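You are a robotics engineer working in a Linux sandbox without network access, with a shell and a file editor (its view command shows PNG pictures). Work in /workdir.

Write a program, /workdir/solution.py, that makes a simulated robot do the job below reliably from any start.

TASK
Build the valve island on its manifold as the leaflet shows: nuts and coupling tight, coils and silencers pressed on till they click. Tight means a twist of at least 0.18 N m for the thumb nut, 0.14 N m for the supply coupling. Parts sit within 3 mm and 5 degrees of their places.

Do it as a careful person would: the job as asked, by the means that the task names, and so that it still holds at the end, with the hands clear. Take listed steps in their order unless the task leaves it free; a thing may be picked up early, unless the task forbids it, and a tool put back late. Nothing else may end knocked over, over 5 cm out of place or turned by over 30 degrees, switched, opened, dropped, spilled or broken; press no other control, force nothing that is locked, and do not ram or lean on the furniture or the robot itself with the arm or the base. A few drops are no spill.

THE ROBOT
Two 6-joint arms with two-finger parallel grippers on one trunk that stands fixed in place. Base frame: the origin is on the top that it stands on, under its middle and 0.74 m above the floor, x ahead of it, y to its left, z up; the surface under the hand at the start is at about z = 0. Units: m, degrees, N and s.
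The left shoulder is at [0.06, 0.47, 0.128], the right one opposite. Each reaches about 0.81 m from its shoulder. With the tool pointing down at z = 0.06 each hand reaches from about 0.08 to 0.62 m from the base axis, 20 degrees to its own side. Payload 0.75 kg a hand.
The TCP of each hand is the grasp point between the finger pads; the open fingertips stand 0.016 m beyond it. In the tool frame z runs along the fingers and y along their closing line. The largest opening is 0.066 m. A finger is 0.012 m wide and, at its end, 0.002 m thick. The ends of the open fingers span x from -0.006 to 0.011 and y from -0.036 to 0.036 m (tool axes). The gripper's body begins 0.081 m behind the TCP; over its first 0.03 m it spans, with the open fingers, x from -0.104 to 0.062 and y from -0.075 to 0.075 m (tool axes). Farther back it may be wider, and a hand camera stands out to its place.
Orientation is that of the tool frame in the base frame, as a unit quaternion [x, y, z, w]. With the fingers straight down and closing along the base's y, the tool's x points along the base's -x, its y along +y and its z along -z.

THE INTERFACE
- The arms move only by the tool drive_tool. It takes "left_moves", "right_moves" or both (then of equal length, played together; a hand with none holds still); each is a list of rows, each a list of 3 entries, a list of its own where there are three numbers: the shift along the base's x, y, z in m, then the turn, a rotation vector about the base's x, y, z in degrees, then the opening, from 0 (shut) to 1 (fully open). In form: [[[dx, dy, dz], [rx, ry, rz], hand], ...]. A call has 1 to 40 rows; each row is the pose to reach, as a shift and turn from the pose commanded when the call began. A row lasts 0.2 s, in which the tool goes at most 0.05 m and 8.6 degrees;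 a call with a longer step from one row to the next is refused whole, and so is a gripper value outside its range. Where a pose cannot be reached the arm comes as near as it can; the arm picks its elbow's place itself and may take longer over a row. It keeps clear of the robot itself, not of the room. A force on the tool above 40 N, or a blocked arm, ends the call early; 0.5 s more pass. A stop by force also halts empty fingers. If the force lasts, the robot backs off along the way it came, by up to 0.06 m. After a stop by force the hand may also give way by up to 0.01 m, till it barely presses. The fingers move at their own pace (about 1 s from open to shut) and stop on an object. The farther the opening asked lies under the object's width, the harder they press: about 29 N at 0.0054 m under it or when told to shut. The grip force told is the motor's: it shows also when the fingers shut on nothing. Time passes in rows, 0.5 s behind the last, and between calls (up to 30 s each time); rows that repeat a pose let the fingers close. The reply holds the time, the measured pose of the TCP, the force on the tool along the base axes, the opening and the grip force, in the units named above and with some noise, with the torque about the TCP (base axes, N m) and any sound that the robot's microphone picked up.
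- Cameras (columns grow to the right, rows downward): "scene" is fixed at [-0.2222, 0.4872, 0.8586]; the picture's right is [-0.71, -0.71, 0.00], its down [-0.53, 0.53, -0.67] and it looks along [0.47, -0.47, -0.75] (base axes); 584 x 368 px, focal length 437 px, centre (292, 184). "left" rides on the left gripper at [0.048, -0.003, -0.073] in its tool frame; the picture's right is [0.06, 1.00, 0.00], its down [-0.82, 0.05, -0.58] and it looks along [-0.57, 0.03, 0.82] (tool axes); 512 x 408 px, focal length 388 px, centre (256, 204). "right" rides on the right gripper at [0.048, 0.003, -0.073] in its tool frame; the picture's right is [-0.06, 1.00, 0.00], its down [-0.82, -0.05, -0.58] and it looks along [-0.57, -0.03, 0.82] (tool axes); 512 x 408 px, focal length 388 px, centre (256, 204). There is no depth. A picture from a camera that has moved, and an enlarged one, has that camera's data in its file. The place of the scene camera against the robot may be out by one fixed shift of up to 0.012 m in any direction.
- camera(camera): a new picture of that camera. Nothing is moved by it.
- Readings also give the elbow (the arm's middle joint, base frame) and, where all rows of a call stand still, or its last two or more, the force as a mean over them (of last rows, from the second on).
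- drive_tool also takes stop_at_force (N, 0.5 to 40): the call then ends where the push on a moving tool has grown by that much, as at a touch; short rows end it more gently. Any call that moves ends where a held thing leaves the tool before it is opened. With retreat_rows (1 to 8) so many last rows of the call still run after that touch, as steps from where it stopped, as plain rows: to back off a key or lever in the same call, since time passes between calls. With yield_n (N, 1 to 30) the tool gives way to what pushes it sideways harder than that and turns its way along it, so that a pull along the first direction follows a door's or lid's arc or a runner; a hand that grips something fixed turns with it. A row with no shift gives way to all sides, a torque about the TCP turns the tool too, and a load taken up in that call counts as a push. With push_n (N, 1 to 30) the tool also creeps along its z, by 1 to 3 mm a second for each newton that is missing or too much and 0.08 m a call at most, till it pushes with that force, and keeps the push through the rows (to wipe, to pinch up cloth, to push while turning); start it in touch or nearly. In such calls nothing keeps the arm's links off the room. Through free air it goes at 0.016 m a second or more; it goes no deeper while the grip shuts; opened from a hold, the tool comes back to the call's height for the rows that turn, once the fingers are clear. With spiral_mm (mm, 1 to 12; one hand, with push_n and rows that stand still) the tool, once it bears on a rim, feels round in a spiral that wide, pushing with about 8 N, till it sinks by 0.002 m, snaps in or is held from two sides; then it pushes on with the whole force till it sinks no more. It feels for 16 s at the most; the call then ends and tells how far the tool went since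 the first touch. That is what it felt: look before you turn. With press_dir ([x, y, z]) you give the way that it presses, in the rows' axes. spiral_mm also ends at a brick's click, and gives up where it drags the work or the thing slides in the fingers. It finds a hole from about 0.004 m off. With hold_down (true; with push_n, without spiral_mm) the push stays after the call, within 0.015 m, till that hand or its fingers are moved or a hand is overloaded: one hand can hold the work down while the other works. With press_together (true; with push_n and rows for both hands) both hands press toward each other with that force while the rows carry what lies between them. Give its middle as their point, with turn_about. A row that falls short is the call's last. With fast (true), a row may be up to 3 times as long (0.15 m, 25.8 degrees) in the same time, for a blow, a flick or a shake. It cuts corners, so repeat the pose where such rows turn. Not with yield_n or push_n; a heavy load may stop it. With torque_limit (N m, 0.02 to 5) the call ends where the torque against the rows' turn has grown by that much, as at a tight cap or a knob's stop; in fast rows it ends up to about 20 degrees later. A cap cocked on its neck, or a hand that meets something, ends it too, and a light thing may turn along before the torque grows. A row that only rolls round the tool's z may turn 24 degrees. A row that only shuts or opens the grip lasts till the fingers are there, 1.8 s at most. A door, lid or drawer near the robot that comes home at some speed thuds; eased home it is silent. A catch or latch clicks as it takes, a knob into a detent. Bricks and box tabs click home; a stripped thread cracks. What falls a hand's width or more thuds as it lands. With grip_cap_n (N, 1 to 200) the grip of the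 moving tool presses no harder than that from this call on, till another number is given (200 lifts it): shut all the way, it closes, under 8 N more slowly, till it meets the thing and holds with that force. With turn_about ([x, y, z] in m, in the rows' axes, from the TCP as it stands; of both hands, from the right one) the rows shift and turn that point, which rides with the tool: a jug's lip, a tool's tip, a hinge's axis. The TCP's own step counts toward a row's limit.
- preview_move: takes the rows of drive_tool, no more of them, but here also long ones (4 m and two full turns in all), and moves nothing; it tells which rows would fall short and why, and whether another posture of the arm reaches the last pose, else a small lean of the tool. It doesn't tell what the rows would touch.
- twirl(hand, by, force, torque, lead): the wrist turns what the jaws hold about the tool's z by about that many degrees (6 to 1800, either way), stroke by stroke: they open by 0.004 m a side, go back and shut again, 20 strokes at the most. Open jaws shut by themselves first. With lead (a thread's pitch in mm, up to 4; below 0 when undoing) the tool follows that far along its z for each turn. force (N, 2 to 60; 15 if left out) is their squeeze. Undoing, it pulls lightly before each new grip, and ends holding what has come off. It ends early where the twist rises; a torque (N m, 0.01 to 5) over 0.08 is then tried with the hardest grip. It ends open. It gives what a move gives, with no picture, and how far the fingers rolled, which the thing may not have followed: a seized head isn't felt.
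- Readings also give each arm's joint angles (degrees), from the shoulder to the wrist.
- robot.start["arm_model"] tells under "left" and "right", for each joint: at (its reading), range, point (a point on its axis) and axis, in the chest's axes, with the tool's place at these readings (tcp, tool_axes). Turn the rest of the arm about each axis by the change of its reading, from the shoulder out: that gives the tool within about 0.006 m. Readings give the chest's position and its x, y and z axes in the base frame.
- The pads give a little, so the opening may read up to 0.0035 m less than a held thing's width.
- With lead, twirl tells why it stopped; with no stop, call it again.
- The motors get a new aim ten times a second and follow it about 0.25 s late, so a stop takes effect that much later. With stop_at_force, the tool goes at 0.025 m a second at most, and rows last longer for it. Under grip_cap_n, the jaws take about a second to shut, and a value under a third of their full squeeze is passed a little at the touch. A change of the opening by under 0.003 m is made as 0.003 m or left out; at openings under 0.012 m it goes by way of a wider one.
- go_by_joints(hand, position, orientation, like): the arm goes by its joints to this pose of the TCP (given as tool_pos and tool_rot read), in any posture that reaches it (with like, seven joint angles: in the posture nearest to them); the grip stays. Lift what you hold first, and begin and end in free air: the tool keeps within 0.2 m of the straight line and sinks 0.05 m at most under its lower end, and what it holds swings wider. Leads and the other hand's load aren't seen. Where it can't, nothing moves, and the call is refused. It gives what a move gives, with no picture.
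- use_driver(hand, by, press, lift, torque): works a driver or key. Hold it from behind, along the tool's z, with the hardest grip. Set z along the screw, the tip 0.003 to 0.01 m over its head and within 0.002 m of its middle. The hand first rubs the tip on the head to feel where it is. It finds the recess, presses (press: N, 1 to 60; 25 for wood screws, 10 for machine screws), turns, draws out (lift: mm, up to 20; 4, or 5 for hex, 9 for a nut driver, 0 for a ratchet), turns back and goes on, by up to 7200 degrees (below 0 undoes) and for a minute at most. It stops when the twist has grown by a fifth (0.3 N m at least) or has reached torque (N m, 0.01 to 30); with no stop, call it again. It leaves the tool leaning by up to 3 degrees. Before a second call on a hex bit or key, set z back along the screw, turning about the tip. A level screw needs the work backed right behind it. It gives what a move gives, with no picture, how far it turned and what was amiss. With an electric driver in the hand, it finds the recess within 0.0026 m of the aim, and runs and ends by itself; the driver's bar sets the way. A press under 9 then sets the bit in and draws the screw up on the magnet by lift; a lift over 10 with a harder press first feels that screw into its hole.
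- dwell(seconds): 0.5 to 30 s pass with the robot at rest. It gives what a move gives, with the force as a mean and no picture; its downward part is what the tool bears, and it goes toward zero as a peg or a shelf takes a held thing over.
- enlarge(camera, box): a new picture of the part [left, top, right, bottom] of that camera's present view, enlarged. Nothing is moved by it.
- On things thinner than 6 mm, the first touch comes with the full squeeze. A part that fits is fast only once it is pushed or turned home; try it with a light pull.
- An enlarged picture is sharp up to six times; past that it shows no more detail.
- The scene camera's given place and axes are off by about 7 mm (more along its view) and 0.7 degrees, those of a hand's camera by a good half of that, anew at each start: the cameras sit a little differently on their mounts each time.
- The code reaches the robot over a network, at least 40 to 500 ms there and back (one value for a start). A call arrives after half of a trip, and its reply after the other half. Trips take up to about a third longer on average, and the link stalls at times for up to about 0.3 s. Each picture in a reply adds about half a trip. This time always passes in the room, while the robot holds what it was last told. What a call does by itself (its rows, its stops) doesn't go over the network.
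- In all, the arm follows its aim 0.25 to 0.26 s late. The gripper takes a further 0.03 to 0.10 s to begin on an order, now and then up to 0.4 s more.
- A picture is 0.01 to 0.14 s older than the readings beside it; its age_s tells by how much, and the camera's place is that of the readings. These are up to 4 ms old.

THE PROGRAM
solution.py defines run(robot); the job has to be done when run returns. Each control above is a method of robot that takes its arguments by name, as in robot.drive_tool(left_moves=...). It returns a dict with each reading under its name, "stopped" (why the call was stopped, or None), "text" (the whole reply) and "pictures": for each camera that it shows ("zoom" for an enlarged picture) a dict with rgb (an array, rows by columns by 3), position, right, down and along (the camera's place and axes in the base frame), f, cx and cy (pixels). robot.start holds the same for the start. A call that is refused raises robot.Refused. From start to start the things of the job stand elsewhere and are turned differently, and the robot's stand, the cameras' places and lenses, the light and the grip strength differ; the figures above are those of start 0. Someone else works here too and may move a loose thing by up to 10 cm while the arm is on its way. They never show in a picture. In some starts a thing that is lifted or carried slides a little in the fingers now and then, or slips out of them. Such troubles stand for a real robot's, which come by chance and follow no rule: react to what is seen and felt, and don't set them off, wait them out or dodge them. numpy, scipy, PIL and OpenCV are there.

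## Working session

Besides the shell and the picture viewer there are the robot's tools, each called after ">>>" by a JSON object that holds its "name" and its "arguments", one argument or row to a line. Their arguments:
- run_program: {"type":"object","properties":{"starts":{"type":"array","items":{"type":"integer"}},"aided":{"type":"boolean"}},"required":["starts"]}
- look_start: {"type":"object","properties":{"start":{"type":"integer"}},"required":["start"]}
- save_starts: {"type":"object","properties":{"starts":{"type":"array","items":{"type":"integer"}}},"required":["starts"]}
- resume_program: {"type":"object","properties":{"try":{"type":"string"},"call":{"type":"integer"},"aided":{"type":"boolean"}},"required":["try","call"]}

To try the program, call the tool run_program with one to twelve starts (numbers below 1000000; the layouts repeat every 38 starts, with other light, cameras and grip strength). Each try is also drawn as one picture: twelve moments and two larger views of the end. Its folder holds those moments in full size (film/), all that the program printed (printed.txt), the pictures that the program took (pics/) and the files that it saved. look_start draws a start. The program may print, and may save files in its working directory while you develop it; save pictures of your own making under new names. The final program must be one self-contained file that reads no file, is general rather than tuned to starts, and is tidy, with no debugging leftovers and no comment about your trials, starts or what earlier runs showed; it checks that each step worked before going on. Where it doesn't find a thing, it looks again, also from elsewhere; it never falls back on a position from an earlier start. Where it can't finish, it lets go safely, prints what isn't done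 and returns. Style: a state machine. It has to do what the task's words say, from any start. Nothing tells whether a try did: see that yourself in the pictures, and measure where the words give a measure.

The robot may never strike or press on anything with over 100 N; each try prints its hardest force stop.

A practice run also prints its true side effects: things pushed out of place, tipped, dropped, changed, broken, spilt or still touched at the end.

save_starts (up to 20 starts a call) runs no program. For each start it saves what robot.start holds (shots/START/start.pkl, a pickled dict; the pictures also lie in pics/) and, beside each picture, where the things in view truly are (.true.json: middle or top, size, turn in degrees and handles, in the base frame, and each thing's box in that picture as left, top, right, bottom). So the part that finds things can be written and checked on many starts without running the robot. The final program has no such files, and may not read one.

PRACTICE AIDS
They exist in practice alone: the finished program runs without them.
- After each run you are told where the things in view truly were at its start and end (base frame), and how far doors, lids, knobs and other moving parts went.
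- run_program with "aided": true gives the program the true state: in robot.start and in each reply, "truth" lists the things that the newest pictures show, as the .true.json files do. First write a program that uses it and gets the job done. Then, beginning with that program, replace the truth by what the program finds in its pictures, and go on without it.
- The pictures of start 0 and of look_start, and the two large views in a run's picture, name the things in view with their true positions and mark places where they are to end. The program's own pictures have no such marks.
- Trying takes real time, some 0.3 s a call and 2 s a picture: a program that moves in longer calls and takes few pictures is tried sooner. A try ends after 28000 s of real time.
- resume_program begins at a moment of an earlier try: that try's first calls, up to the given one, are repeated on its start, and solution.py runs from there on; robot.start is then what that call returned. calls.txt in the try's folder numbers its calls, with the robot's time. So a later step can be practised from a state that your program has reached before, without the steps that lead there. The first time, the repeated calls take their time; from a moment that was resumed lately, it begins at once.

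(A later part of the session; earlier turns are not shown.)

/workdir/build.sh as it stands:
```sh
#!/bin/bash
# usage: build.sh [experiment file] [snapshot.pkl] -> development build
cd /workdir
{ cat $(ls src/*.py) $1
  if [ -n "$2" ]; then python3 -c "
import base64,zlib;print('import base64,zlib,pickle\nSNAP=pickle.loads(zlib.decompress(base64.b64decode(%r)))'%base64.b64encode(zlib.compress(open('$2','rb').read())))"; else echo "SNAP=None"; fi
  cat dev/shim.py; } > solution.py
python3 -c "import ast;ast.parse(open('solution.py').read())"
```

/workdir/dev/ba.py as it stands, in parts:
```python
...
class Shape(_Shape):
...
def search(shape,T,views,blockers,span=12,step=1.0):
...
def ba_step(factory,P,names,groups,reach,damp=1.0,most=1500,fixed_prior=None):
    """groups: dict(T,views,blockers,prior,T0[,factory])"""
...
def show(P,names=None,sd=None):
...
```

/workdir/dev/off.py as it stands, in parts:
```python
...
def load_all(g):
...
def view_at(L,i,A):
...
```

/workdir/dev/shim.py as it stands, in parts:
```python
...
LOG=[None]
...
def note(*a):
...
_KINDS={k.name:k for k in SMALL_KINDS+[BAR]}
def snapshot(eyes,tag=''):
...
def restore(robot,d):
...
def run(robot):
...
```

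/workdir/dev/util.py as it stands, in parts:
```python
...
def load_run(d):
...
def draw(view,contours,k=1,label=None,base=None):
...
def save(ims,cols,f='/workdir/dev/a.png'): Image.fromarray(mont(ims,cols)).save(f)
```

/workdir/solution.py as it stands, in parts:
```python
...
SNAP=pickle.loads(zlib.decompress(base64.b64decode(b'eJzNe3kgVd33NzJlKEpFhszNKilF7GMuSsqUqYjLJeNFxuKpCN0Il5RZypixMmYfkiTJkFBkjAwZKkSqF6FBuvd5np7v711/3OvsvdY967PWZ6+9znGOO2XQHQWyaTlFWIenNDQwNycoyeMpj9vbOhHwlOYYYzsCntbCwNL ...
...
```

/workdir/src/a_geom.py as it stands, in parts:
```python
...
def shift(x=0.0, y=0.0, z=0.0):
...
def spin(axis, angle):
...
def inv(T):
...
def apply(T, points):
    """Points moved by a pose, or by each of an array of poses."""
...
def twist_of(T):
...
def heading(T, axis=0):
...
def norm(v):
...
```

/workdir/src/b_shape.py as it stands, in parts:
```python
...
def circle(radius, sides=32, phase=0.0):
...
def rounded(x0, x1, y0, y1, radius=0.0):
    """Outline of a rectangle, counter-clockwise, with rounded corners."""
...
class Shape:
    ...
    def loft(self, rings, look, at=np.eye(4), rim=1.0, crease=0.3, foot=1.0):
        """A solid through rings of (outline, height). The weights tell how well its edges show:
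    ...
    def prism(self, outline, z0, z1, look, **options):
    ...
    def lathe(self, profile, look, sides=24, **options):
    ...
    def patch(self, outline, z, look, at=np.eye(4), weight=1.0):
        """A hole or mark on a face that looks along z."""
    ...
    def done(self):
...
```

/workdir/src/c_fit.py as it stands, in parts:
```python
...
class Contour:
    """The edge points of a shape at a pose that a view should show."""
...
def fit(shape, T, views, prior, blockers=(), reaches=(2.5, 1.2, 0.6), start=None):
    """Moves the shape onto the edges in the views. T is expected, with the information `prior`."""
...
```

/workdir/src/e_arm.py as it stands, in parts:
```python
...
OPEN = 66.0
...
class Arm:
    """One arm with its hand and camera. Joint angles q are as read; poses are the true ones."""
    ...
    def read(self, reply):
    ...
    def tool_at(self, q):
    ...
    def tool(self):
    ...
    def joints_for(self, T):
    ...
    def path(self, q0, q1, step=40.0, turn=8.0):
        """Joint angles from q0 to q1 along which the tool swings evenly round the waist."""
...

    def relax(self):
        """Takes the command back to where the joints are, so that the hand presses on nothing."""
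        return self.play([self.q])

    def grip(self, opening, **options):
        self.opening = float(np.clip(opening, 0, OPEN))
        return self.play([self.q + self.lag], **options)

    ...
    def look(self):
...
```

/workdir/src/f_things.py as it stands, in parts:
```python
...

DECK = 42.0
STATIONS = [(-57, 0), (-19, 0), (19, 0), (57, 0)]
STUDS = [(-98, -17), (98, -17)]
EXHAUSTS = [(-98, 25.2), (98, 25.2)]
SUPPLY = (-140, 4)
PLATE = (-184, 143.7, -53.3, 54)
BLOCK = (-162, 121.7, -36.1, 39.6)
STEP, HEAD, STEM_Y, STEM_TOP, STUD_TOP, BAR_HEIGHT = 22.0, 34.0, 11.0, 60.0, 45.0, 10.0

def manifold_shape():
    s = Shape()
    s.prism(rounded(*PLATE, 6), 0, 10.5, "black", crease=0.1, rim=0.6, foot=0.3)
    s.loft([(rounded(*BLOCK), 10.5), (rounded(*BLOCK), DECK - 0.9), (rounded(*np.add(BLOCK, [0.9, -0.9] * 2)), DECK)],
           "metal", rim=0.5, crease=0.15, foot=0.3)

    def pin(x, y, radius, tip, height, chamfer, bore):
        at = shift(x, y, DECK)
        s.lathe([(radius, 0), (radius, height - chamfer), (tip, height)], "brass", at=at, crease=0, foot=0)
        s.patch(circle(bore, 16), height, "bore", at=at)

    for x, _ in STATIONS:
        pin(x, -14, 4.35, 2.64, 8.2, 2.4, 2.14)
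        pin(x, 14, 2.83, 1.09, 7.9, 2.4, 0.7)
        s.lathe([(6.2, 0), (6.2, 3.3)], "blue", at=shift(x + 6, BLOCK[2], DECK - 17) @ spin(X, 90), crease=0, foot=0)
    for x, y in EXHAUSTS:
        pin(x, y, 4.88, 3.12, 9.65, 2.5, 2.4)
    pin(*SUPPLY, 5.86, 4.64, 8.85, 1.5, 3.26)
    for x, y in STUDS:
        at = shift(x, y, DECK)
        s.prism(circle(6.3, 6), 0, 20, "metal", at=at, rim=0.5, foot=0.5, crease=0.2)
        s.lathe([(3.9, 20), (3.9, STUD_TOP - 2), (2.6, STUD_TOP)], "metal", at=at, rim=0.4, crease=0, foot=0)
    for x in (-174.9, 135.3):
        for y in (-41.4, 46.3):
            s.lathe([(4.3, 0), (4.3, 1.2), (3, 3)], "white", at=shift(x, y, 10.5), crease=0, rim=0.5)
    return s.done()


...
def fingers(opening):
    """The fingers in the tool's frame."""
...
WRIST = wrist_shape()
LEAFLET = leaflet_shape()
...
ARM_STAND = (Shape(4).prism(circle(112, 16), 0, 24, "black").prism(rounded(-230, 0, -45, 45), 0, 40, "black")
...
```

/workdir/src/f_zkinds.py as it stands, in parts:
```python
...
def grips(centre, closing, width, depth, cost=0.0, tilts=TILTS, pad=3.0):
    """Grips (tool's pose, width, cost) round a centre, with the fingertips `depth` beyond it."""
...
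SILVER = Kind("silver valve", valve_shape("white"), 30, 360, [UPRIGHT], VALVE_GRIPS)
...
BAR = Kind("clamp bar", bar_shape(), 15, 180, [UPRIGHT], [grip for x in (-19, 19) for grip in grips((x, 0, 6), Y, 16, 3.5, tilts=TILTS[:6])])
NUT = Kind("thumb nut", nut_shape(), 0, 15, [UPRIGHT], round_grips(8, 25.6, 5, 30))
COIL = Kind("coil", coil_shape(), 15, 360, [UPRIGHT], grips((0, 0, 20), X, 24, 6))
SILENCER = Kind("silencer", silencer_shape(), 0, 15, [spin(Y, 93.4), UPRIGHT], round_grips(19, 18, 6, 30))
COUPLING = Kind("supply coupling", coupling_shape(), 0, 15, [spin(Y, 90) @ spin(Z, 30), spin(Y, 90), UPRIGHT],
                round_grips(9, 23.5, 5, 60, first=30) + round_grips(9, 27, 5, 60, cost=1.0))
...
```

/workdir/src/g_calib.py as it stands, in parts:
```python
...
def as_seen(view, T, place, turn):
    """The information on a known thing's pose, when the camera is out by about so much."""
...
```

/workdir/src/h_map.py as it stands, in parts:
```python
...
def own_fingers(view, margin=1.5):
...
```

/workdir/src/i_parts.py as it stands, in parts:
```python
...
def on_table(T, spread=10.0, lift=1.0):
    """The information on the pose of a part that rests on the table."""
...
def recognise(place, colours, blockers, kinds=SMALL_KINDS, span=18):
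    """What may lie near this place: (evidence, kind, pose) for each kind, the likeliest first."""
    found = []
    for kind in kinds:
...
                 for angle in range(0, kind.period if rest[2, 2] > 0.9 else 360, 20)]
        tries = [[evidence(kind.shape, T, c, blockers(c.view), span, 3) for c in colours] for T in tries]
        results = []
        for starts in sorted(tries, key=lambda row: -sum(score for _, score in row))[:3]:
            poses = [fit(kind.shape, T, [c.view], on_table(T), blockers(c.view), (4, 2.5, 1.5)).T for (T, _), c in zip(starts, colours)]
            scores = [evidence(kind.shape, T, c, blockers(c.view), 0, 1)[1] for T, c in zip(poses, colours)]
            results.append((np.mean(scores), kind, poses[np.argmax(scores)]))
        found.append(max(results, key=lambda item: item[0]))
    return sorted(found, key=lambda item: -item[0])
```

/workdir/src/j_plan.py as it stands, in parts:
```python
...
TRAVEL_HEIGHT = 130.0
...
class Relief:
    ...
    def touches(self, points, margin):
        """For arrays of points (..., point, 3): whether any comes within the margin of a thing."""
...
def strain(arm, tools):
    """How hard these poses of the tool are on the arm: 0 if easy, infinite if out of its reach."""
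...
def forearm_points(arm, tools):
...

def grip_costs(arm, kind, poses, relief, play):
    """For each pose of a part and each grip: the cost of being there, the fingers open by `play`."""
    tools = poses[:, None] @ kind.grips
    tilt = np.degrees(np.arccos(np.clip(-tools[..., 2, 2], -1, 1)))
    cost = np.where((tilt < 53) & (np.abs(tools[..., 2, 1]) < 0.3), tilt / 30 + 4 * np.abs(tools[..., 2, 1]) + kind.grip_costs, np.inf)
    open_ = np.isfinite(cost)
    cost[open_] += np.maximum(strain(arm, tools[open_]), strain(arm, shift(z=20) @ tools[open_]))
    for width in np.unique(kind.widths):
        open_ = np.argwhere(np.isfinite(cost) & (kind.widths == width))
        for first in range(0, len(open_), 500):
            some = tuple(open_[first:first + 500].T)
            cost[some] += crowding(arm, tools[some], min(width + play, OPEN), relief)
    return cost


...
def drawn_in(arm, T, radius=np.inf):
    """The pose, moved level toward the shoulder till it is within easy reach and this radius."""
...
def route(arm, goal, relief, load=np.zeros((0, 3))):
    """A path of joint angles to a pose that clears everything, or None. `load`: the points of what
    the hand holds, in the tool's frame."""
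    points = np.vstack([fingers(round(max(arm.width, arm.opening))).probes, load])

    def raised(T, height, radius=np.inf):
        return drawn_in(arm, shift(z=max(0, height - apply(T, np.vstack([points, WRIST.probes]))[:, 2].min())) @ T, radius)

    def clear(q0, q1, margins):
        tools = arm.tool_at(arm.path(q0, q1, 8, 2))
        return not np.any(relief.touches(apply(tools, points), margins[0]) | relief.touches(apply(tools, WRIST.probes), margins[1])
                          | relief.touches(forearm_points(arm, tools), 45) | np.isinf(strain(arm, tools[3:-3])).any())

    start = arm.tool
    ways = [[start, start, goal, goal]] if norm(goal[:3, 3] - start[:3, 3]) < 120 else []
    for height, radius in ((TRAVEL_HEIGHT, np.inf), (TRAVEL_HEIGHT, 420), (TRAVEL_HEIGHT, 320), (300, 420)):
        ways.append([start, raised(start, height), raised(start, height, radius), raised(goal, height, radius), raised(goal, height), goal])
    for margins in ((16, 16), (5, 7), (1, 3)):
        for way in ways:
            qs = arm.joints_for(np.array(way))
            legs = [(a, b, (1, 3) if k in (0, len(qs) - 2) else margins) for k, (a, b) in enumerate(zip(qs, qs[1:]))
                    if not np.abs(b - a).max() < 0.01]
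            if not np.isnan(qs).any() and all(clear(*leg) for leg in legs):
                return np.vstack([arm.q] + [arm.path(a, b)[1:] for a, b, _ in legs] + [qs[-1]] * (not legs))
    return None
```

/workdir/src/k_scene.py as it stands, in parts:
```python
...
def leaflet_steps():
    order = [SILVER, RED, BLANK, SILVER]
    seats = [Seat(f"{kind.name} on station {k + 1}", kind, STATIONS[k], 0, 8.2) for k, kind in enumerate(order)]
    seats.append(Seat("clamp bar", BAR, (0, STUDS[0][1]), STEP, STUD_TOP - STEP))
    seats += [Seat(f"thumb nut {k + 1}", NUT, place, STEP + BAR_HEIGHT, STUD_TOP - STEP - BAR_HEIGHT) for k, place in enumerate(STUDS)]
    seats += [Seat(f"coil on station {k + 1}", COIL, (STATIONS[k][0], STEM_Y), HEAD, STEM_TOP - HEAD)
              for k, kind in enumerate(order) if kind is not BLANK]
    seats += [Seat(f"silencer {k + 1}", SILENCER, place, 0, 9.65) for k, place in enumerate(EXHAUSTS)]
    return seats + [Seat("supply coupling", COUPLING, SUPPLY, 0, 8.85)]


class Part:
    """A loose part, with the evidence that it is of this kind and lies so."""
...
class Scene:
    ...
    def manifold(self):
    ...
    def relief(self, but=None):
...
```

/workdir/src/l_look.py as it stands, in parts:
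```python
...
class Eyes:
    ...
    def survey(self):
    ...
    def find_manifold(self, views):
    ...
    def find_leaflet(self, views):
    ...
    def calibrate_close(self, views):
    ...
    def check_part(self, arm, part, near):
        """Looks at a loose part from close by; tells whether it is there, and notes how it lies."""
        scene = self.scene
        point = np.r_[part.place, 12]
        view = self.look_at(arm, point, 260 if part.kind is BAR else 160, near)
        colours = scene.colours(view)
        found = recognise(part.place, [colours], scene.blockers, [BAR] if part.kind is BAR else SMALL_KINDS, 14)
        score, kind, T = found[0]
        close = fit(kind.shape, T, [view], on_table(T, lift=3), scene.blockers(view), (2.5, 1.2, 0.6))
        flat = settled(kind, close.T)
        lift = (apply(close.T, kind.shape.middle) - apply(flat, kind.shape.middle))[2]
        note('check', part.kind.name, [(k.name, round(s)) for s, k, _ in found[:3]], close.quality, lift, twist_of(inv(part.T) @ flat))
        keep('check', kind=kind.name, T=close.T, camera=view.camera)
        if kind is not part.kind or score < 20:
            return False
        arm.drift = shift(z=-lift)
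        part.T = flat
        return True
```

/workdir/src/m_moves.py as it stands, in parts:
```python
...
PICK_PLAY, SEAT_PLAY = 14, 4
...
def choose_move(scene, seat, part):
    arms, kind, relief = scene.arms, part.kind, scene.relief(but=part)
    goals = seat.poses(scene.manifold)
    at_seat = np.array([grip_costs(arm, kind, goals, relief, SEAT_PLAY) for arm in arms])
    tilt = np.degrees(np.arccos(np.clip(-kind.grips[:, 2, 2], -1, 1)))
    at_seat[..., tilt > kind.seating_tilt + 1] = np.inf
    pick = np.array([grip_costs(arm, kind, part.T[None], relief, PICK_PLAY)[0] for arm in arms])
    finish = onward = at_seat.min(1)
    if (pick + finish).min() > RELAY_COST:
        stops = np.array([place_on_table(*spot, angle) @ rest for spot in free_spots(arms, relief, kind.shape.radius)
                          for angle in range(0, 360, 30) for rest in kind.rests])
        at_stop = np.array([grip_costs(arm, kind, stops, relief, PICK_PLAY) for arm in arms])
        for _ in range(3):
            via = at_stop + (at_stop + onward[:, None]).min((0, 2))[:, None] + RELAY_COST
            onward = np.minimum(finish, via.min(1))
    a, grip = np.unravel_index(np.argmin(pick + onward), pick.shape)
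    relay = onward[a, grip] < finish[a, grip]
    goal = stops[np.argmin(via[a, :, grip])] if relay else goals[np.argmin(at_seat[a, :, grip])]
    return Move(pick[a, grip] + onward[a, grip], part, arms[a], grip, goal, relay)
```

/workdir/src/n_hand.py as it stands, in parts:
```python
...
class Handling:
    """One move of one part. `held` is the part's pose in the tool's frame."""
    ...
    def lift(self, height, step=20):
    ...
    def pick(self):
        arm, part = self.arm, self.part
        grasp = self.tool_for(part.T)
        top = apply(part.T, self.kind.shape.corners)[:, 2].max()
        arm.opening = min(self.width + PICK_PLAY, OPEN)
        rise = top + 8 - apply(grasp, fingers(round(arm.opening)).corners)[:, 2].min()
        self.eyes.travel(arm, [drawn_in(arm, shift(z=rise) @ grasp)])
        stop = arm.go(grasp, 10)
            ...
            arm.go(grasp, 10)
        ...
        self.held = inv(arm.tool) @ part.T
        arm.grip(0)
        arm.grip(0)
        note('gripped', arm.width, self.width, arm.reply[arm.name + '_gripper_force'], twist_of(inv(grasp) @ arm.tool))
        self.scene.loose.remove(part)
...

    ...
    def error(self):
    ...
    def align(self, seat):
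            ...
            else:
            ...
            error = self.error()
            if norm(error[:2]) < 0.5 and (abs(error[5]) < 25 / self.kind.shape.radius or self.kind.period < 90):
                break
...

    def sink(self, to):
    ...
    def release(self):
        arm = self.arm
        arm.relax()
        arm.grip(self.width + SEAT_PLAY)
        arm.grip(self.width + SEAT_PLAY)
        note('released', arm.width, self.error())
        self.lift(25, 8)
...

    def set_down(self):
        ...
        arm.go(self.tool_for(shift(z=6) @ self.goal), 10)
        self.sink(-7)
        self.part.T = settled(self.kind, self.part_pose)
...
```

View /workdir/dev/a.png

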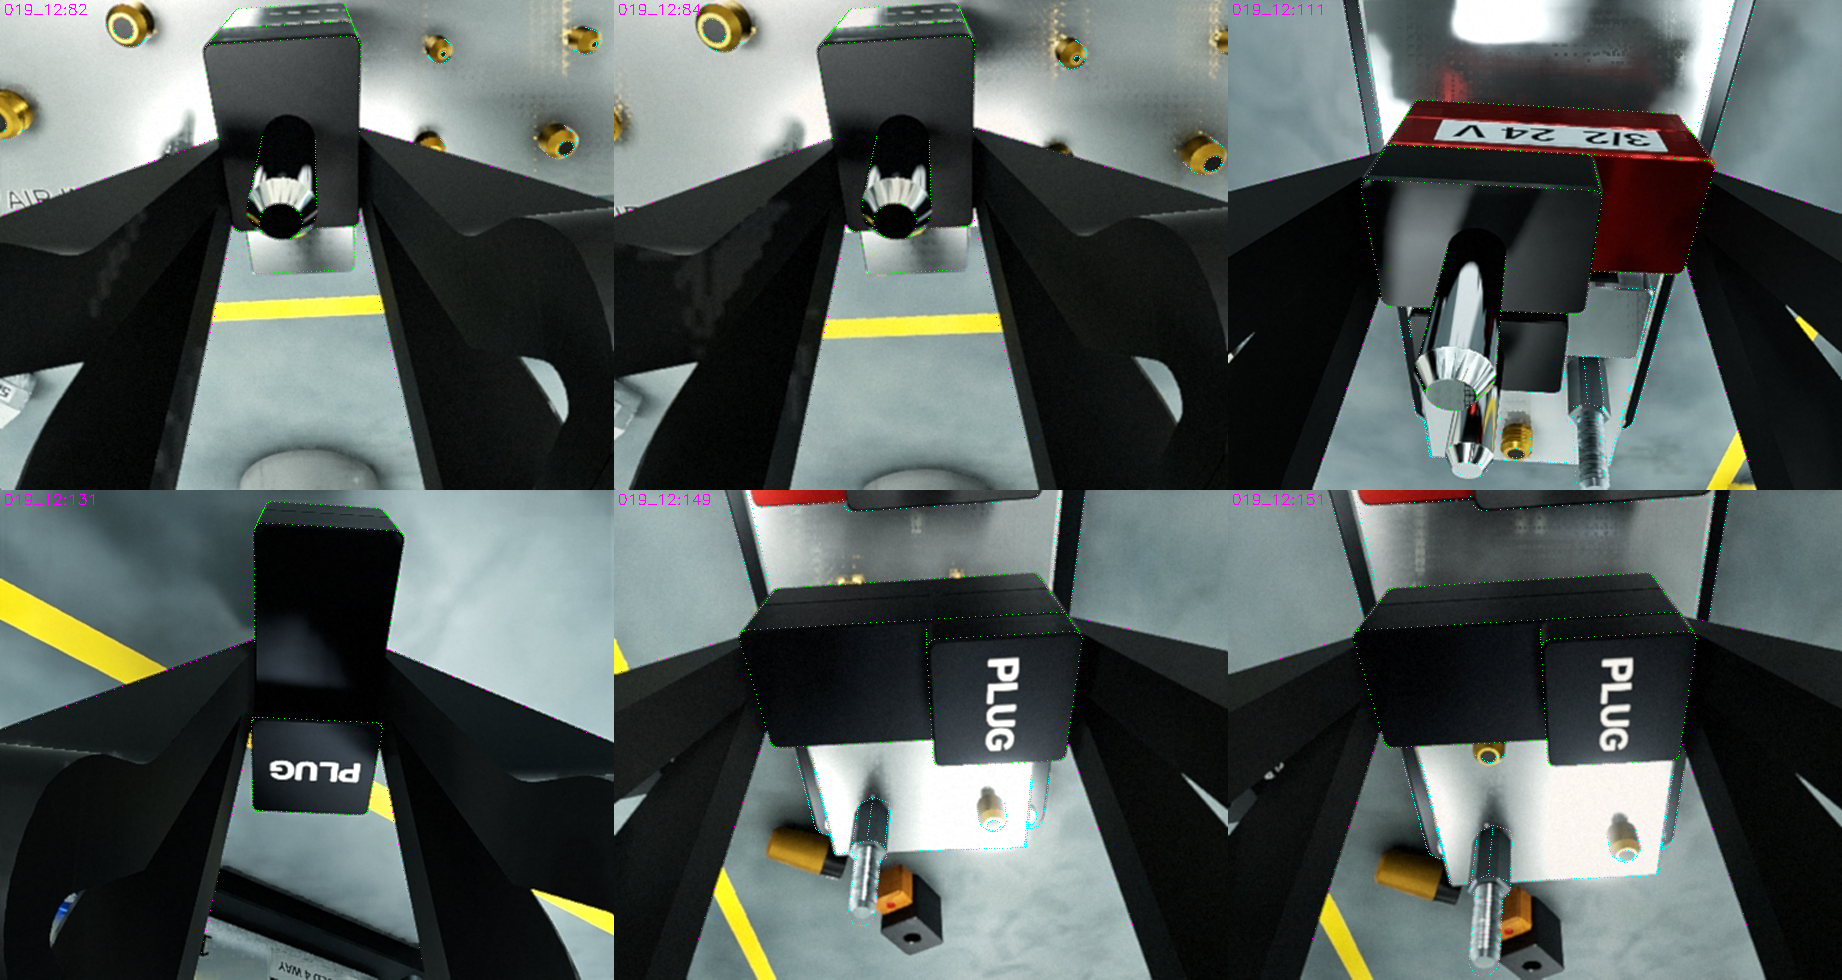

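```bash
cd /workdir && cat >> dev/off.py <<'EOF'
def load_dev(g):
    load_all(g); g['run']=None
    exec(open('/workdir/dev/shim.py').read(),g)
    g['note']=lambda *a: print(*[g['_fmt'](x) for x in a]); g['keep']=lambda *a,**k:None
def at_call(run,call,g):
    d=f'/workdir/runs/{run.replace("_","_start")}'
    n=max(k for k in (int(f.split('_')[-1][:-4]) for f in glob.glob(d+'/snap_*')) if k<=call)
    sc,busy=g['restore'](None,pickle.load(open(f'{d}/snap_{n}.pkl','rb')))
    L=load_run(d); b=L[0]['base']
    for e in L[n-b+1:call-b+1]:
        for a in sc.arms:
            if a.name+'_moves' in e['kw']: a.read(e['r']); a.opening=e['kw'][a.name+'_moves'][-1][2]*66
    return sc,L
EOF
cat > dev/t20.py <<'EOF'
from off import *
load_dev(globals())
sc,L=at_call('019_12',175,globals())
part=[p for p in sc.loose if p.kind is SILVER][0]
t=time.time(); m=choose_move(sc,sc.seats[3],part); print(time.time()-t,m.grip,m.goal[:3,3],heading(m.goal))
a=m.arm; held=inv(SILVER.grips[m.grip]); R=sc.relief(part)
goal=drawn_in(a,shift(z=30)@m.goal@inv(held)); print(a.q,a.joints_for(goal),strain(a,goal[None]))
load=apply(held,SILVER.shape.probes); pts=np.vstack([fingers(23).probes,load])
for h in (0,30,60,100):
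    T=shift(z=h)@goal; print(h,[R.touches(apply(T,p),m) for p in (pts,WRIST.probes) for m in (1,3,7,16)],R.touches(forearm_points(a,T),45))
print(route(a,goal,R,load) is None)
EOF
python3 -W ignore dev/t20.py; cat dev/ba.py
```

```text
1.9117186069488525 0 [120. -40.   0.] -59.99999999999999
[ 72.15   0.09 126.04   2.53  54.62 -68.1 ] [ 81.71  35.17  69.64   2.78  75.64 -67.53] [0.]
0 [np.False_, np.False_, np.False_, np.False_, np.False_, np.False_, np.False_, np.False_] False
30 [np.False_, np.False_, np.False_, np.False_, np.False_, np.False_, np.False_, np.False_] False
60 [np.False_, np.False_, np.False_, np.False_, np.False_, np.False_, np.False_, np.False_] False
100 [np.False_, np.False_, np.False_, np.False_, np.False_, np.False_, np.False_, np.False_] False
True
from util import *
load_src(['a_geom','b_shape','c_fit'],globals()); exec(open('/workdir/dev/kin0.py').read())
_Shape=Shape
class Shape(_Shape):
    tape=None; replay=None
    def pieces(s,l):
        if Shape.replay is not None: return next(Shape.replay)
        n=_Shape.pieces(s,l)
        if Shape.tape is not None: Shape.tape.append(n)
        return n
def with_derivs(factory,P,names,eps=0.01):
    Shape.tape=[];Shape.replay=None
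    S=factory(P);tape=Shape.tape;Shape.tape=None;D=[]
    for n in names:
        Shape.replay=iter(tape);Q=dict(P);Q[n]+=eps
        D.append((factory(Q).point-S.point)/eps)
    Shape.replay=None
    return S,np.array(D)
def search(shape,T,views,blockers,span=12,step=1.0):
    "2D shift search in the first view"
    v=views[0];c=Contour(shape,T,v,blockers,most=300)
    if len(c.index)<10: return T
    sc=np.median(c.scale);g=np.arange(-span,span+.1,step)*sc
    d=np.array(np.meshgrid(g,g)).reshape(2,-1).T
    r=c.response(c.pixels[:,None]+d[None],max(1.0,round(step*sc*0.6*2)/2))
    w=c.weight*np.where(c.look[:,3]>0,1,0.3)
    b=d[np.argmax(w@r)]/sc
    return pose(v.camera[:3,:2]@b)@T
def ba_step(factory,P,names,groups,reach,damp=1.0,most=1500,fixed_prior=None):
    """groups: dict(T,views,blockers,prior,T0[,factory])"""
    cache={}
    n=len(names);HH=np.eye(n)*damp;gg=np.zeros(n);keep=[]
    for G in groups:
        key=G.get('arg',())
        if key not in cache: cache[key]=with_derivs(lambda p:factory(p,*key),P,names)
        S,D=cache[key]
        T=G['T'];A=np.zeros((6+n,6+n));b=np.zeros(6+n);f=t=0
        for v in G['views']:
            c=Contour(S,T,v,G['blockers'],most=most)
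            if len(c.index)<4: continue
            off,st=c.peaks(reach);gap,sure=match(off,st,np.zeros(len(off)),np.maximum(0.35*reach*c.scale,0.8))
            J=c.jacobian(T);Jp=np.einsum('kij,ij->ik',D[:,c.index],J[:,:3]);J=np.c_[J,Jp]
            w=c.weight*sure/(1+(0.12*c.scale)**2)
            A+=(J.T*w)@J;b+=(J.T*w)@gap;f+=c.weight@sure;t+=c.weight.sum()
        G['q']=f/(t+1e-9)
        A[:6,:6]+=G['prior'];b[:6]+=G['prior']@twist_of(inv(T)@G['T0'])
        Ai=np.linalg.inv(A[:6,:6])
        HH+=A[6:,6:]-A[6:,:6]@Ai@A[:6,6:];gg+=b[6:]-A[6:,:6]@Ai@b[:6]
        keep.append((Ai,A[:6,6:],b[:6]))
    dp=np.linalg.solve(HH,gg)
    for G,(Ai,B,b) in zip(groups,keep): G['T']=G['T']@from_twist(Ai@(b-B@dp))
    for k,d in zip(names,dp): P[k]+=d
    return dp,np.sqrt(np.diag(np.linalg.inv(HH)))
def show(P,names=None,sd=None):
    print(', '.join(f'{k}={P[k]:.2f}'+(f'({sd[i]:.2f})' if sd is not None else '') for i,k in enumerate(names or P)))
def mkview(rgb,f,c,cam): return View(dict(rgb=rgb,f=f,cx=c[0]+.5,cy=c[1]+.5),cam)
```

```bash
cd /workdir && cat >> dev/t20.py <<'EOF'
for T0,T1 in ((a.tool,shift(z=100)@a.tool),(shift(z=100)@a.tool,shift(z=100)@goal)):
    tools=a.tool_at(a.path(a.joints_for(T0),a.joints_for(T1),8,2))
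    print(R.touches(apply(tools,pts),1).sum(),R.touches(apply(tools,WRIST.probes),3).sum(),R.touches(forearm_points(a,tools),45).sum(),np.isinf(strain(a,tools)).sum(),len(tools))
print(forearm_points(a,a.tool)[[0,-1]])
EOF
python3 -W ignore dev/t20.py | tail -4
```

```text
0 0 0 0 16
0 5 0 0 31
[[ 76.96 411.78 427.84]
 [145.74 177.93 252.92]]
```

```bash
cd /workdir && cat > dev/t21.py <<'EOF'
from off import *
load_dev(globals())
_fingers=fingers
src=open('/workdir/dev/ba.py').read().split('\n',2)[2]
exec(src.replace('def search(','def search0('))
P=dict(px0=-184,px1=143.7,py0=-53.3,py1=54,ph=12.5,bx0=-162,bx1=121.7,by0=-36.1,by1=39.6,ch=0.9,sy=-17,st=43,sh=20,sx=98,ex=98,ey=25.2,ux=-140,uy=4,h1=8.2,h2=7.9,h3=9.65,h4=8.85,sr=3.9,stip=2.6,hr=6.3,kx0=-174.9,kx1=135.3,ky0=-41.4,ky1=46.3,kh=3,bz=17,bx=6,bl=3.3,br=6.2)
DECK=44
def fac(P):
    s = Shape()
    B=(P['bx0'],P['bx1'],P['by0'],P['by1'])
    s.prism(rounded(P['px0'],P['px1'],P['py0'],P['py1'], 6), 0, P['ph'], "black", crease=0.1, rim=0.6, foot=0.3)
    s.loft([(rounded(*B), P['ph']), (rounded(*B), DECK - P['ch']), (rounded(*np.add(B, [P['ch'], -P['ch']] * 2)), DECK)],"metal", rim=0.5, crease=0.15, foot=0.3)
    def pin(x, y, radius, tip, height, chamfer, bore):
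        at = shift(x, y, DECK)
        s.lathe([(radius, 0), (radius, height - chamfer), (tip, height)], "brass", at=at, crease=0, foot=0)
        s.patch(circle(bore, 16), height, "bore", at=at)
    for x, _ in STATIONS:
        pin(x, -14, 4.35, 2.64, P['h1'], 2.4, 2.14)
        pin(x, 14, 2.83, 1.09, P['h2'], 2.4, 0.7)
        s.lathe([(P['br'], 0), (P['br'], P['bl'])], "blue", at=shift(x + P['bx'], B[2], DECK - P['bz']) @ spin(X, 90), crease=0, foot=0)
    for x in (-P['ex'],P['ex']): pin(x, P['ey'], 4.88, 3.12, P['h3'], 2.5, 2.4)
    pin(P['ux'],P['uy'], 5.86, 4.64, P['h4'], 1.5, 3.26)
    for x in (-P['sx'],P['sx']):
        at = shift(x, P['sy'], DECK)
        s.prism(circle(P['hr'], 6), 0, P['sh'], "metal", at=at, rim=0.5, foot=0.5, crease=0.2)
        s.lathe([(P['sr'], P['sh']), (P['sr'], P['st'] - 2), (P['stip'], P['st'])], "metal", at=at, rim=0.4, crease=0, foot=0)
    for x in (P['kx0'],P['kx1']):
        for y in (P['ky0'],P['ky1']):
            s.lathe([(4.3, 0), (4.3, 1.2), (3, P['kh'])], "white", at=shift(x, y, P['ph']), crease=0, rim=0.5)
    return s.done()
S0=fac(P); groups=[]
for n in (0,6,12,14):
    d=f'runs/018_start{n}'; L=load_run(d)
    sc,_=restore(None,pickle.load(open(sorted(glob.glob(d+'/snap_*'))[0],'rb'))); A={a.name:a for a in sc.arms}
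    for a in sc.arms: a.drift=np.eye(4)
    for i,e in enumerate(L):
        if e['name']=='camera' and i>37:
            v=view_at(L,i,A); v.width=66; T=sc.manifold@shift(z=-2); B=[own_fingers(v)]
            if Contour(S0,T,v,B).weight.sum()>100:
                f=fit(S0,T,[v],as_seen(v,T,3,1),B,(4,2.5,1.2))
                if f.quality>0.6: groups.append(dict(T=f.T,T0=T,views=[v],blockers=B,prior=as_seen(v,T,2,0.5),n=(n,i)))
print(len(groups))
names=list(P)
for reach in (2.5,2,1.5,1.2,1,1,0.8):
    dp,sd=ba_step(fac,P,names,groups,reach,damp=3)
show(P,names,sd)
E=np.array([twist_of(inv(g['T0'])@g['T']) for g in groups]); print(E.mean(0),E.std(0),np.mean([g['q'] for g in groups]))
S=fac(P); save([draw(g['views'][0],[Contour(S,g['T'],g['views'][0],g['blockers'],most=2000)],1.5,g['n']) for g in groups[2::7][:4]],2)
EOF
time python3 -W ignore dev/t21.py
```

```text
40
px0=-184.96(0.12), px1=144.94(0.09), py0=-51.77(0.06), py1=55.73(0.06), ph=13.68(0.08), bx0=-162.02(0.09), bx1=122.35(0.07), by0=-36.11(0.03), by1=40.08(0.04), ch=-0.01(0.02), sy=-17.99(0.04), st=43.29(0.25), sh=21.11(0.12), sx=98.14(0.05), ex=98.06(0.05), ey=25.04(0.04), ux=-140.10(0.08), uy=4.01(0.05), h1=9.25(0.05), h2=9.17(0.06), h3=11.30(0.06), h4=10.52(0.08), sr=3.69(0.04), stip=2.88(0.18), hr=6.17(0.03), kx0=-174.81(0.13), kx1=134.59(0.11), ky0=-42.37(0.10), ky1=45.98(0.09), kh=5.01(0.17), bz=16.30(0.13), bx=6.06(0.06), bl=3.27(0.06), br=6.11(0.06)
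[-0.17 -0.56 -1.47 -0.16 -0.02 -0.03] [0.75 0.79 0.53 0.45 0.24 0.21] 0.785996310718025
real	4m44.872s
user	4m40.601s
sys	0m0.875s
```

View /workdir/dev/a.png

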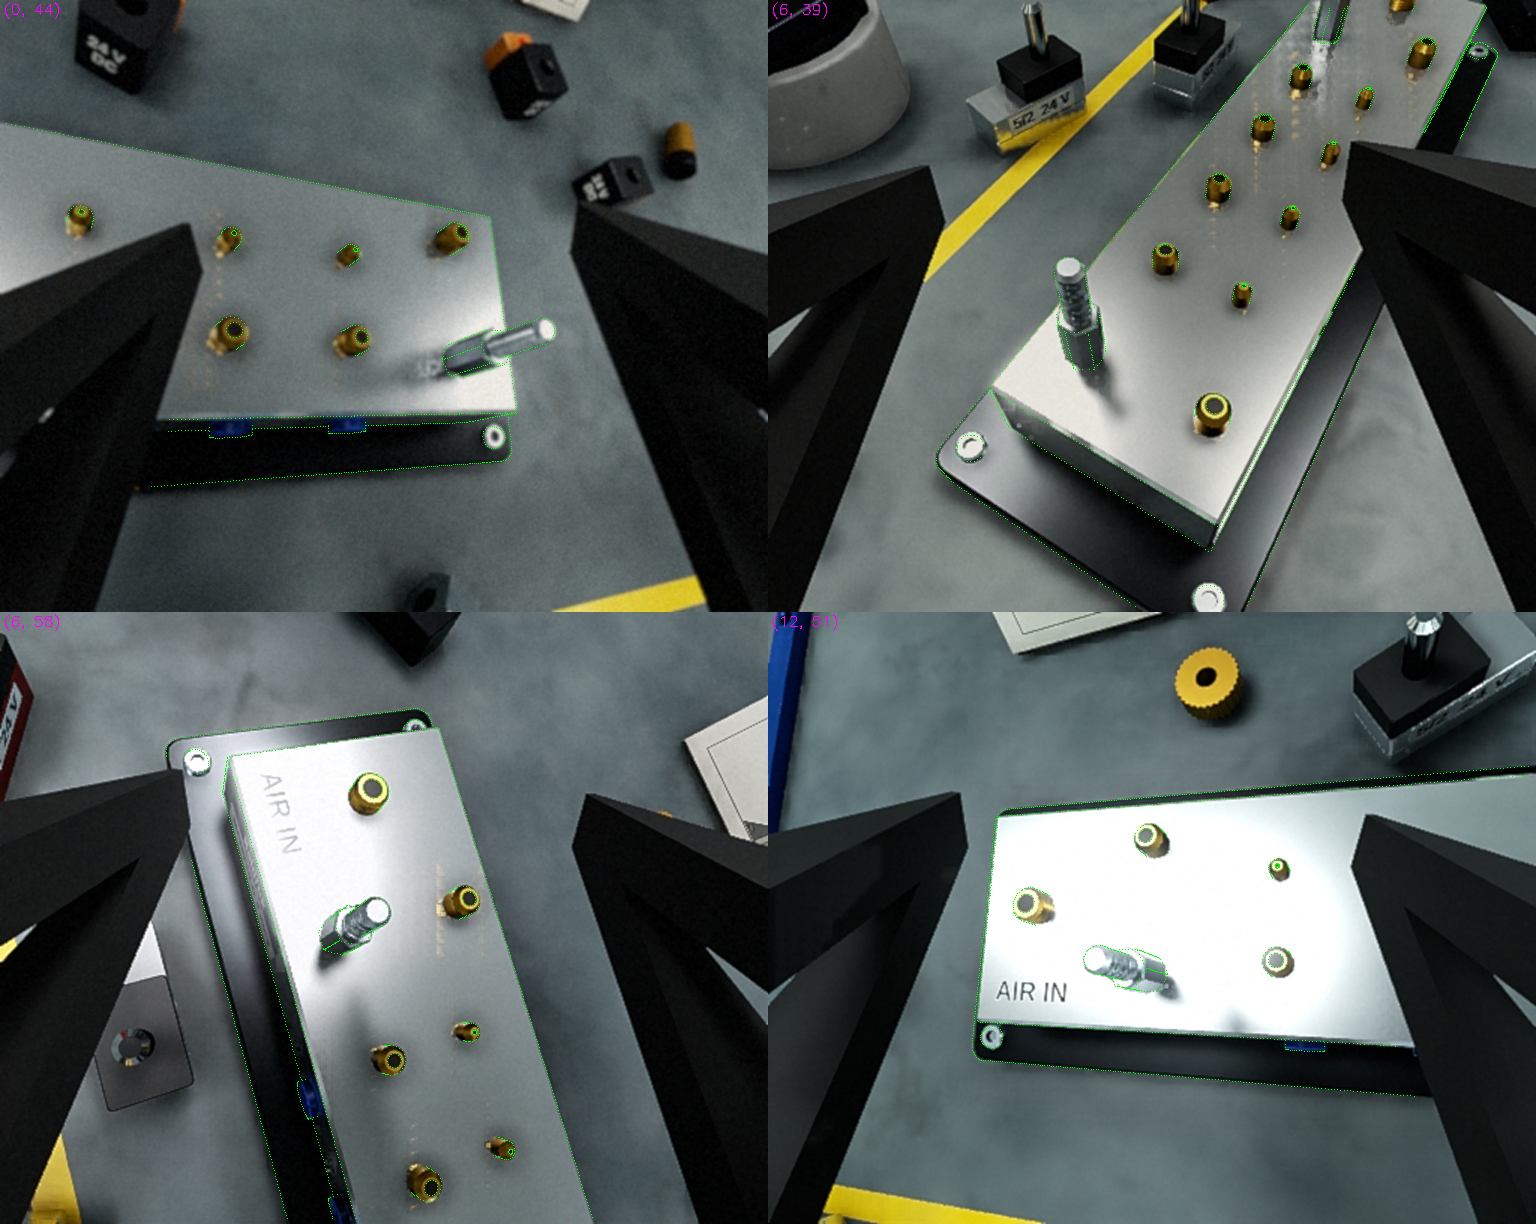

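```bash
cd /workdir && python3 - <<'EOF'
s=open('/workdir/src/f_things.py').read()
s=s.replace("DECK = 42.0","DECK = 44.0").replace("STUDS = [(-98, -17), (98, -17)]","STUDS = [(-98, -18), (98, -18)]").replace("(-98, 25.2), (98, 25.2)","(-98, 25), (98, 25)")
s=s.replace("PLATE = (-184, 143.7, -53.3, 54)","PLATE = (-185, 145, -51.8, 55.8)").replace("BLOCK = (-162, 121.7, -36.1, 39.6)","BLOCK = (-162.1, 122.1, -36.1, 40.1)")
s=s.replace("11.0, 60.0, 45.0, 10.0","11.0, 60.0, 42.0, 10.0").replace("10.5","12.4").replace("DECK - 0.9","DECK - 1.2").replace("[0.9, -0.9]","[1.2, -1.2]")
s=s.replace("2.64, 8.2,","2.64, 8,").replace("1.09, 7.9,","1.09, 8,").replace("3.12, 9.65,","3.12, 10,").replace("4.64, 8.85,","4.64, 9.3,").replace("DECK - 17)","DECK - 17.5)")
s=s.replace("[(3.9, 20), (3.9, STUD_TOP - 2), (2.6, STUD_TOP)]","[(3.7, 20), (3.7, STUD_TOP - 2), (2.9, STUD_TOP)]").replace("circle(6.3, 6)","circle(6.2, 6)")
s=s.replace("(-174.9, 135.3)","(-175, 135)").replace("(-41.4, 46.3)","(-42, 46)").replace("[(4.3, 0), (4.3, 1.2), (3, 3)]","[(4.3, 0), (4.3, 3.5), (3.5, 4.6)]")
s=s.replace('''MAST = Shape(4).lathe([(60, 0), (60, 42), (46, 44), (46, 95), (32, 110), (32, 700)], "metal", sides=12).done()''',
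'''MAST = (Shape(4).lathe([(60, 0), (60, 42), (46, 44), (46, 100)], "metal", sides=12)
        .loft([(circle(30, 8), 100), (circle(30, 8) - (120, 0), 700)], "metal").done())''')
open('/workdir/src/f_things.py','w').write(s)
s=open('/workdir/src/k_scene.py').read()
s=s.replace("0, 8.2)","0, 8)").replace("0, 9.65)","0, 10)").replace("0, 8.85)","0, 9.3)")
open('/workdir/src/k_scene.py','w').write(s)

s=open('/workdir/src/j_plan.py').read()
i=s.index("    start = arm.tool\n")
s=s[:i]+'''    def ways():
        first, last = arm.q, arm.joints_for(goal)
        if norm(goal[:3, 3] - arm.tool[:3, 3]) < 120:
            yield [first, first, last, last]
        for height, radius in ((TRAVEL_HEIGHT, np.inf), (TRAVEL_HEIGHT, 420), (TRAVEL_HEIGHT, 320), (300, 420)):
            up, inward, outward, down = (arm.joints_for(raised(T, height, r)) for T, r in (
                (arm.tool, np.inf), (arm.tool, radius), (goal, radius), (goal, np.inf)))
            for turning in ([], [np.r_[inward[:3], outward[3:]]], [np.r_[outward[:3], inward[3:]]]):
                yield [first, up, inward, *turning, outward, down, last]

    for margins in ((16, 16), (5, 7), (1, 3)):
        for way in ways():
            legs = [(a, b, (1, 3) if k in (0, len(way) - 2) else margins) for k, (a, b) in enumerate(zip(way, way[1:]))
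                    if not np.abs(b - a).max() < 0.01]
            if not np.isnan(way).any() and all(clear(*leg) for leg in legs):
                return np.vstack([arm.q] + [arm.path(a, b)[1:] for a, b, _ in legs] + [way[-1]] * (not legs))
    return None
'''
s=s.replace("def grip_costs(arm, kind, poses, relief, play):","def grip_costs(arm, kind, poses, relief, play, care=1):")
s=s.replace("cost[open_] += np.maximum(strain","cost[open_] += care * np.maximum(strain")
open('/workdir/src/j_plan.py','w').write(s)
s=open('/workdir/src/m_moves.py').read()
s=s.replace("grip_costs(arm, kind, goals, relief, SEAT_PLAY)","grip_costs(arm, kind, goals, relief, SEAT_PLAY, care=3)")
open('/workdir/src/m_moves.py','w').write(s)
s=open('/workdir/src/e_arm.py').read()
i=s.index("    def relax(self)"); j=s.index("    def grip(self")
s=s[:i]+s[j:]
open('/workdir/src/e_arm.py','w').write(s)
s=open('/workdir/src/n_hand.py').read()
s=s.replace("        arm.relax()\n","").replace("        arm.grip(0)\n        arm.grip(0)\n","        arm.grip(0)\n")
s=s.replace("        arm.grip(self.width + SEAT_PLAY)\n        arm.grip(self.width + SEAT_PLAY)\n","        arm.grip(self.width + SEAT_PLAY)\n")
s=s.replace("if norm(error[:2]) < 0.5 and (abs(error[5]) < 25 /","if norm(error[:2]) < 0.9 and (abs(error[5]) < 40 /")
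s=s.replace("self.sink(-7)","self.sink(-5)")
open('/workdir/src/n_hand.py','w').write(s)

s=open('/workdir/src/i_parts.py').read()
s=s.replace('''        tries = [shift(*place) @ spin(Z, angle) @ rest for rest in kind.rests
                 for angle in range(0, kind.period if rest[2, 2] > 0.9 else 360, 20)]''','''        step = 4 if kind is BAR else 20
        tries = [shift(*place) @ spin(Z, angle) @ rest for rest in kind.rests
                 for angle in range(0, kind.period if rest[2, 2] > 0.9 else 360, step)]''')
open('/workdir/src/i_parts.py','w').write(s)
s=open('/workdir/src/l_look.py').read()
s=s.replace("on_table(T, lift=3)","on_table(T, lift=1.5)")
open('/workdir/src/l_look.py','w').write(s)
EOF
cat > dev/aid.py <<'EOF'

NAMES={'silver air valve':'silver valve','red air valve':'red valve','solenoid coil':'coil','exhaust silencer':'silencer'}
def true_part(t):
    k=_KINDS[NAMES.get(t['name'],t['name'])]; c=np.array(t['centre'])*1000
    rest=k.rests[0]
    if k in (COUPLING,SILENCER) and t['tilt']<20: rest=k.rests[-1]
    return Part(100,k,shift(c[0],c[1])@spin(Z,t['yaw']+(270 if k is COUPLING else 0))@rest)
def true_stock(scene):
    out=[]
    for e in LOG[0]._log:
        for t in e['r'].get('truth',[]):
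            if t['name']!='leaflet':
                p=true_part(t)
                if all(norm(p.place-o.place)>10 for o in out): out.append(p)
    scene.loose=out
def truth_note(kind,high=0.045):
    for t in LOG[0]._log[-1]['r'].get('truth',[]):
        if NAMES.get(t['name'],t['name'])==kind.name and t['centre'][2]>high: note('   TRUE',t['name'],np.array(t['centre'])*1000,t['yaw'],t['tilt'])
def aided_check(eyes,move):
    part=move.part
    if not eyes.check_part(move.arm,part,move.arm.joints_for(part.T@part.kind.grips[move.grip])):
        ps=[true_part(t) for t in LOG[0]._log[-1]['r'].get('truth',[]) if NAMES.get(t['name'],t['name'])==part.kind.name and t['centre'][2]<0.04]
        note('CHECK FAILED',[p.place for p in ps])
        if ps:
            p=min(ps,key=lambda p:norm(p.place-part.place)); part.T=p.T
    truth_note(part.kind,0)
def begin(robot):
    if SNAP:
        scene,busy=restore(robot,SNAP); eyes=Eyes(scene); eyes.busy=busy
        return scene,eyes
    scene=Scene([Arm(robot,h) for h in('left','right')]); eyes=Eyes(scene)
    views=eyes.survey(); eyes.find_manifold(views); eyes.find_leaflet(views)
    true_stock(scene)
    eyes.calibrate_close(views)
    note([a.offset for a in scene.arms],twist_of(scene.manifold),len(scene.loose))
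    snapshot(eyes,'stock')
    return scene,eyes
EOF
cat > dev/e13.py <<'EOF'

def run(robot):
    scene,eyes=begin(robot)
    for seat in scene.seats:
        for attempt in range(4):
            if seat.filled: break
            move=min((choose_move(scene,seat,p) for p in scene.loose if p.kind is seat.kind),key=lambda m:m.cost)
            note('MOVE',seat.name,move.arm.name,move.grip,move.cost,move.relay,move.goal[:3,3])
            aided_check(eyes,move)
            move=choose_move(scene,seat,move.part)
            note('MOVE',seat.name,move.arm.name,move.grip,move.cost,move.relay,move.goal[:3,3])
            if not np.isfinite(move.cost): return
            h=Handling(eyes,move); h.pick(); arm=move.arm
            if move.relay: h.set_down(); snapshot(eyes,'relayed'); continue
            h.align(seat); snapshot(eyes,'aligned')
            h.sink(seat.entry-4)
            if seat.kind in (NUT,COUPLING):
                h.sink(seat.entry-9)
                for k in range(3):
                    arm.read(robot.twirl(hand=arm.name,by=1800,lead=1.25,torque=0.3,force=15)); arm.opening=arm.width; arm.lag=np.zeros(6)
                    note('twirl',h.error(),arm.reply['stopped'],arm.reply['text'][:400].replace('\n',' | '))
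                    if 'twist' in arm.reply['text']: break
                h.lift(25,8); h.lift(30)
            else:
                h.sink(-4)
                if seat.kind in (COIL,SILENCER):
                    for d in (-12,-22,-32):
                        h.sink(d); note(arm.reply['text'][-200:].replace('\n',' | '))
                        if 'click' in arm.reply['text']: break
                    h.sink(-3)
                h.release()
            seat.filled=True
            arm.grip(OPEN); arm.look(); truth_note(seat.kind)
            snapshot(eyes,'placed')
EOF
./build.sh "dev/aid.py dev/e13.py"
```

```text
(no output)
```

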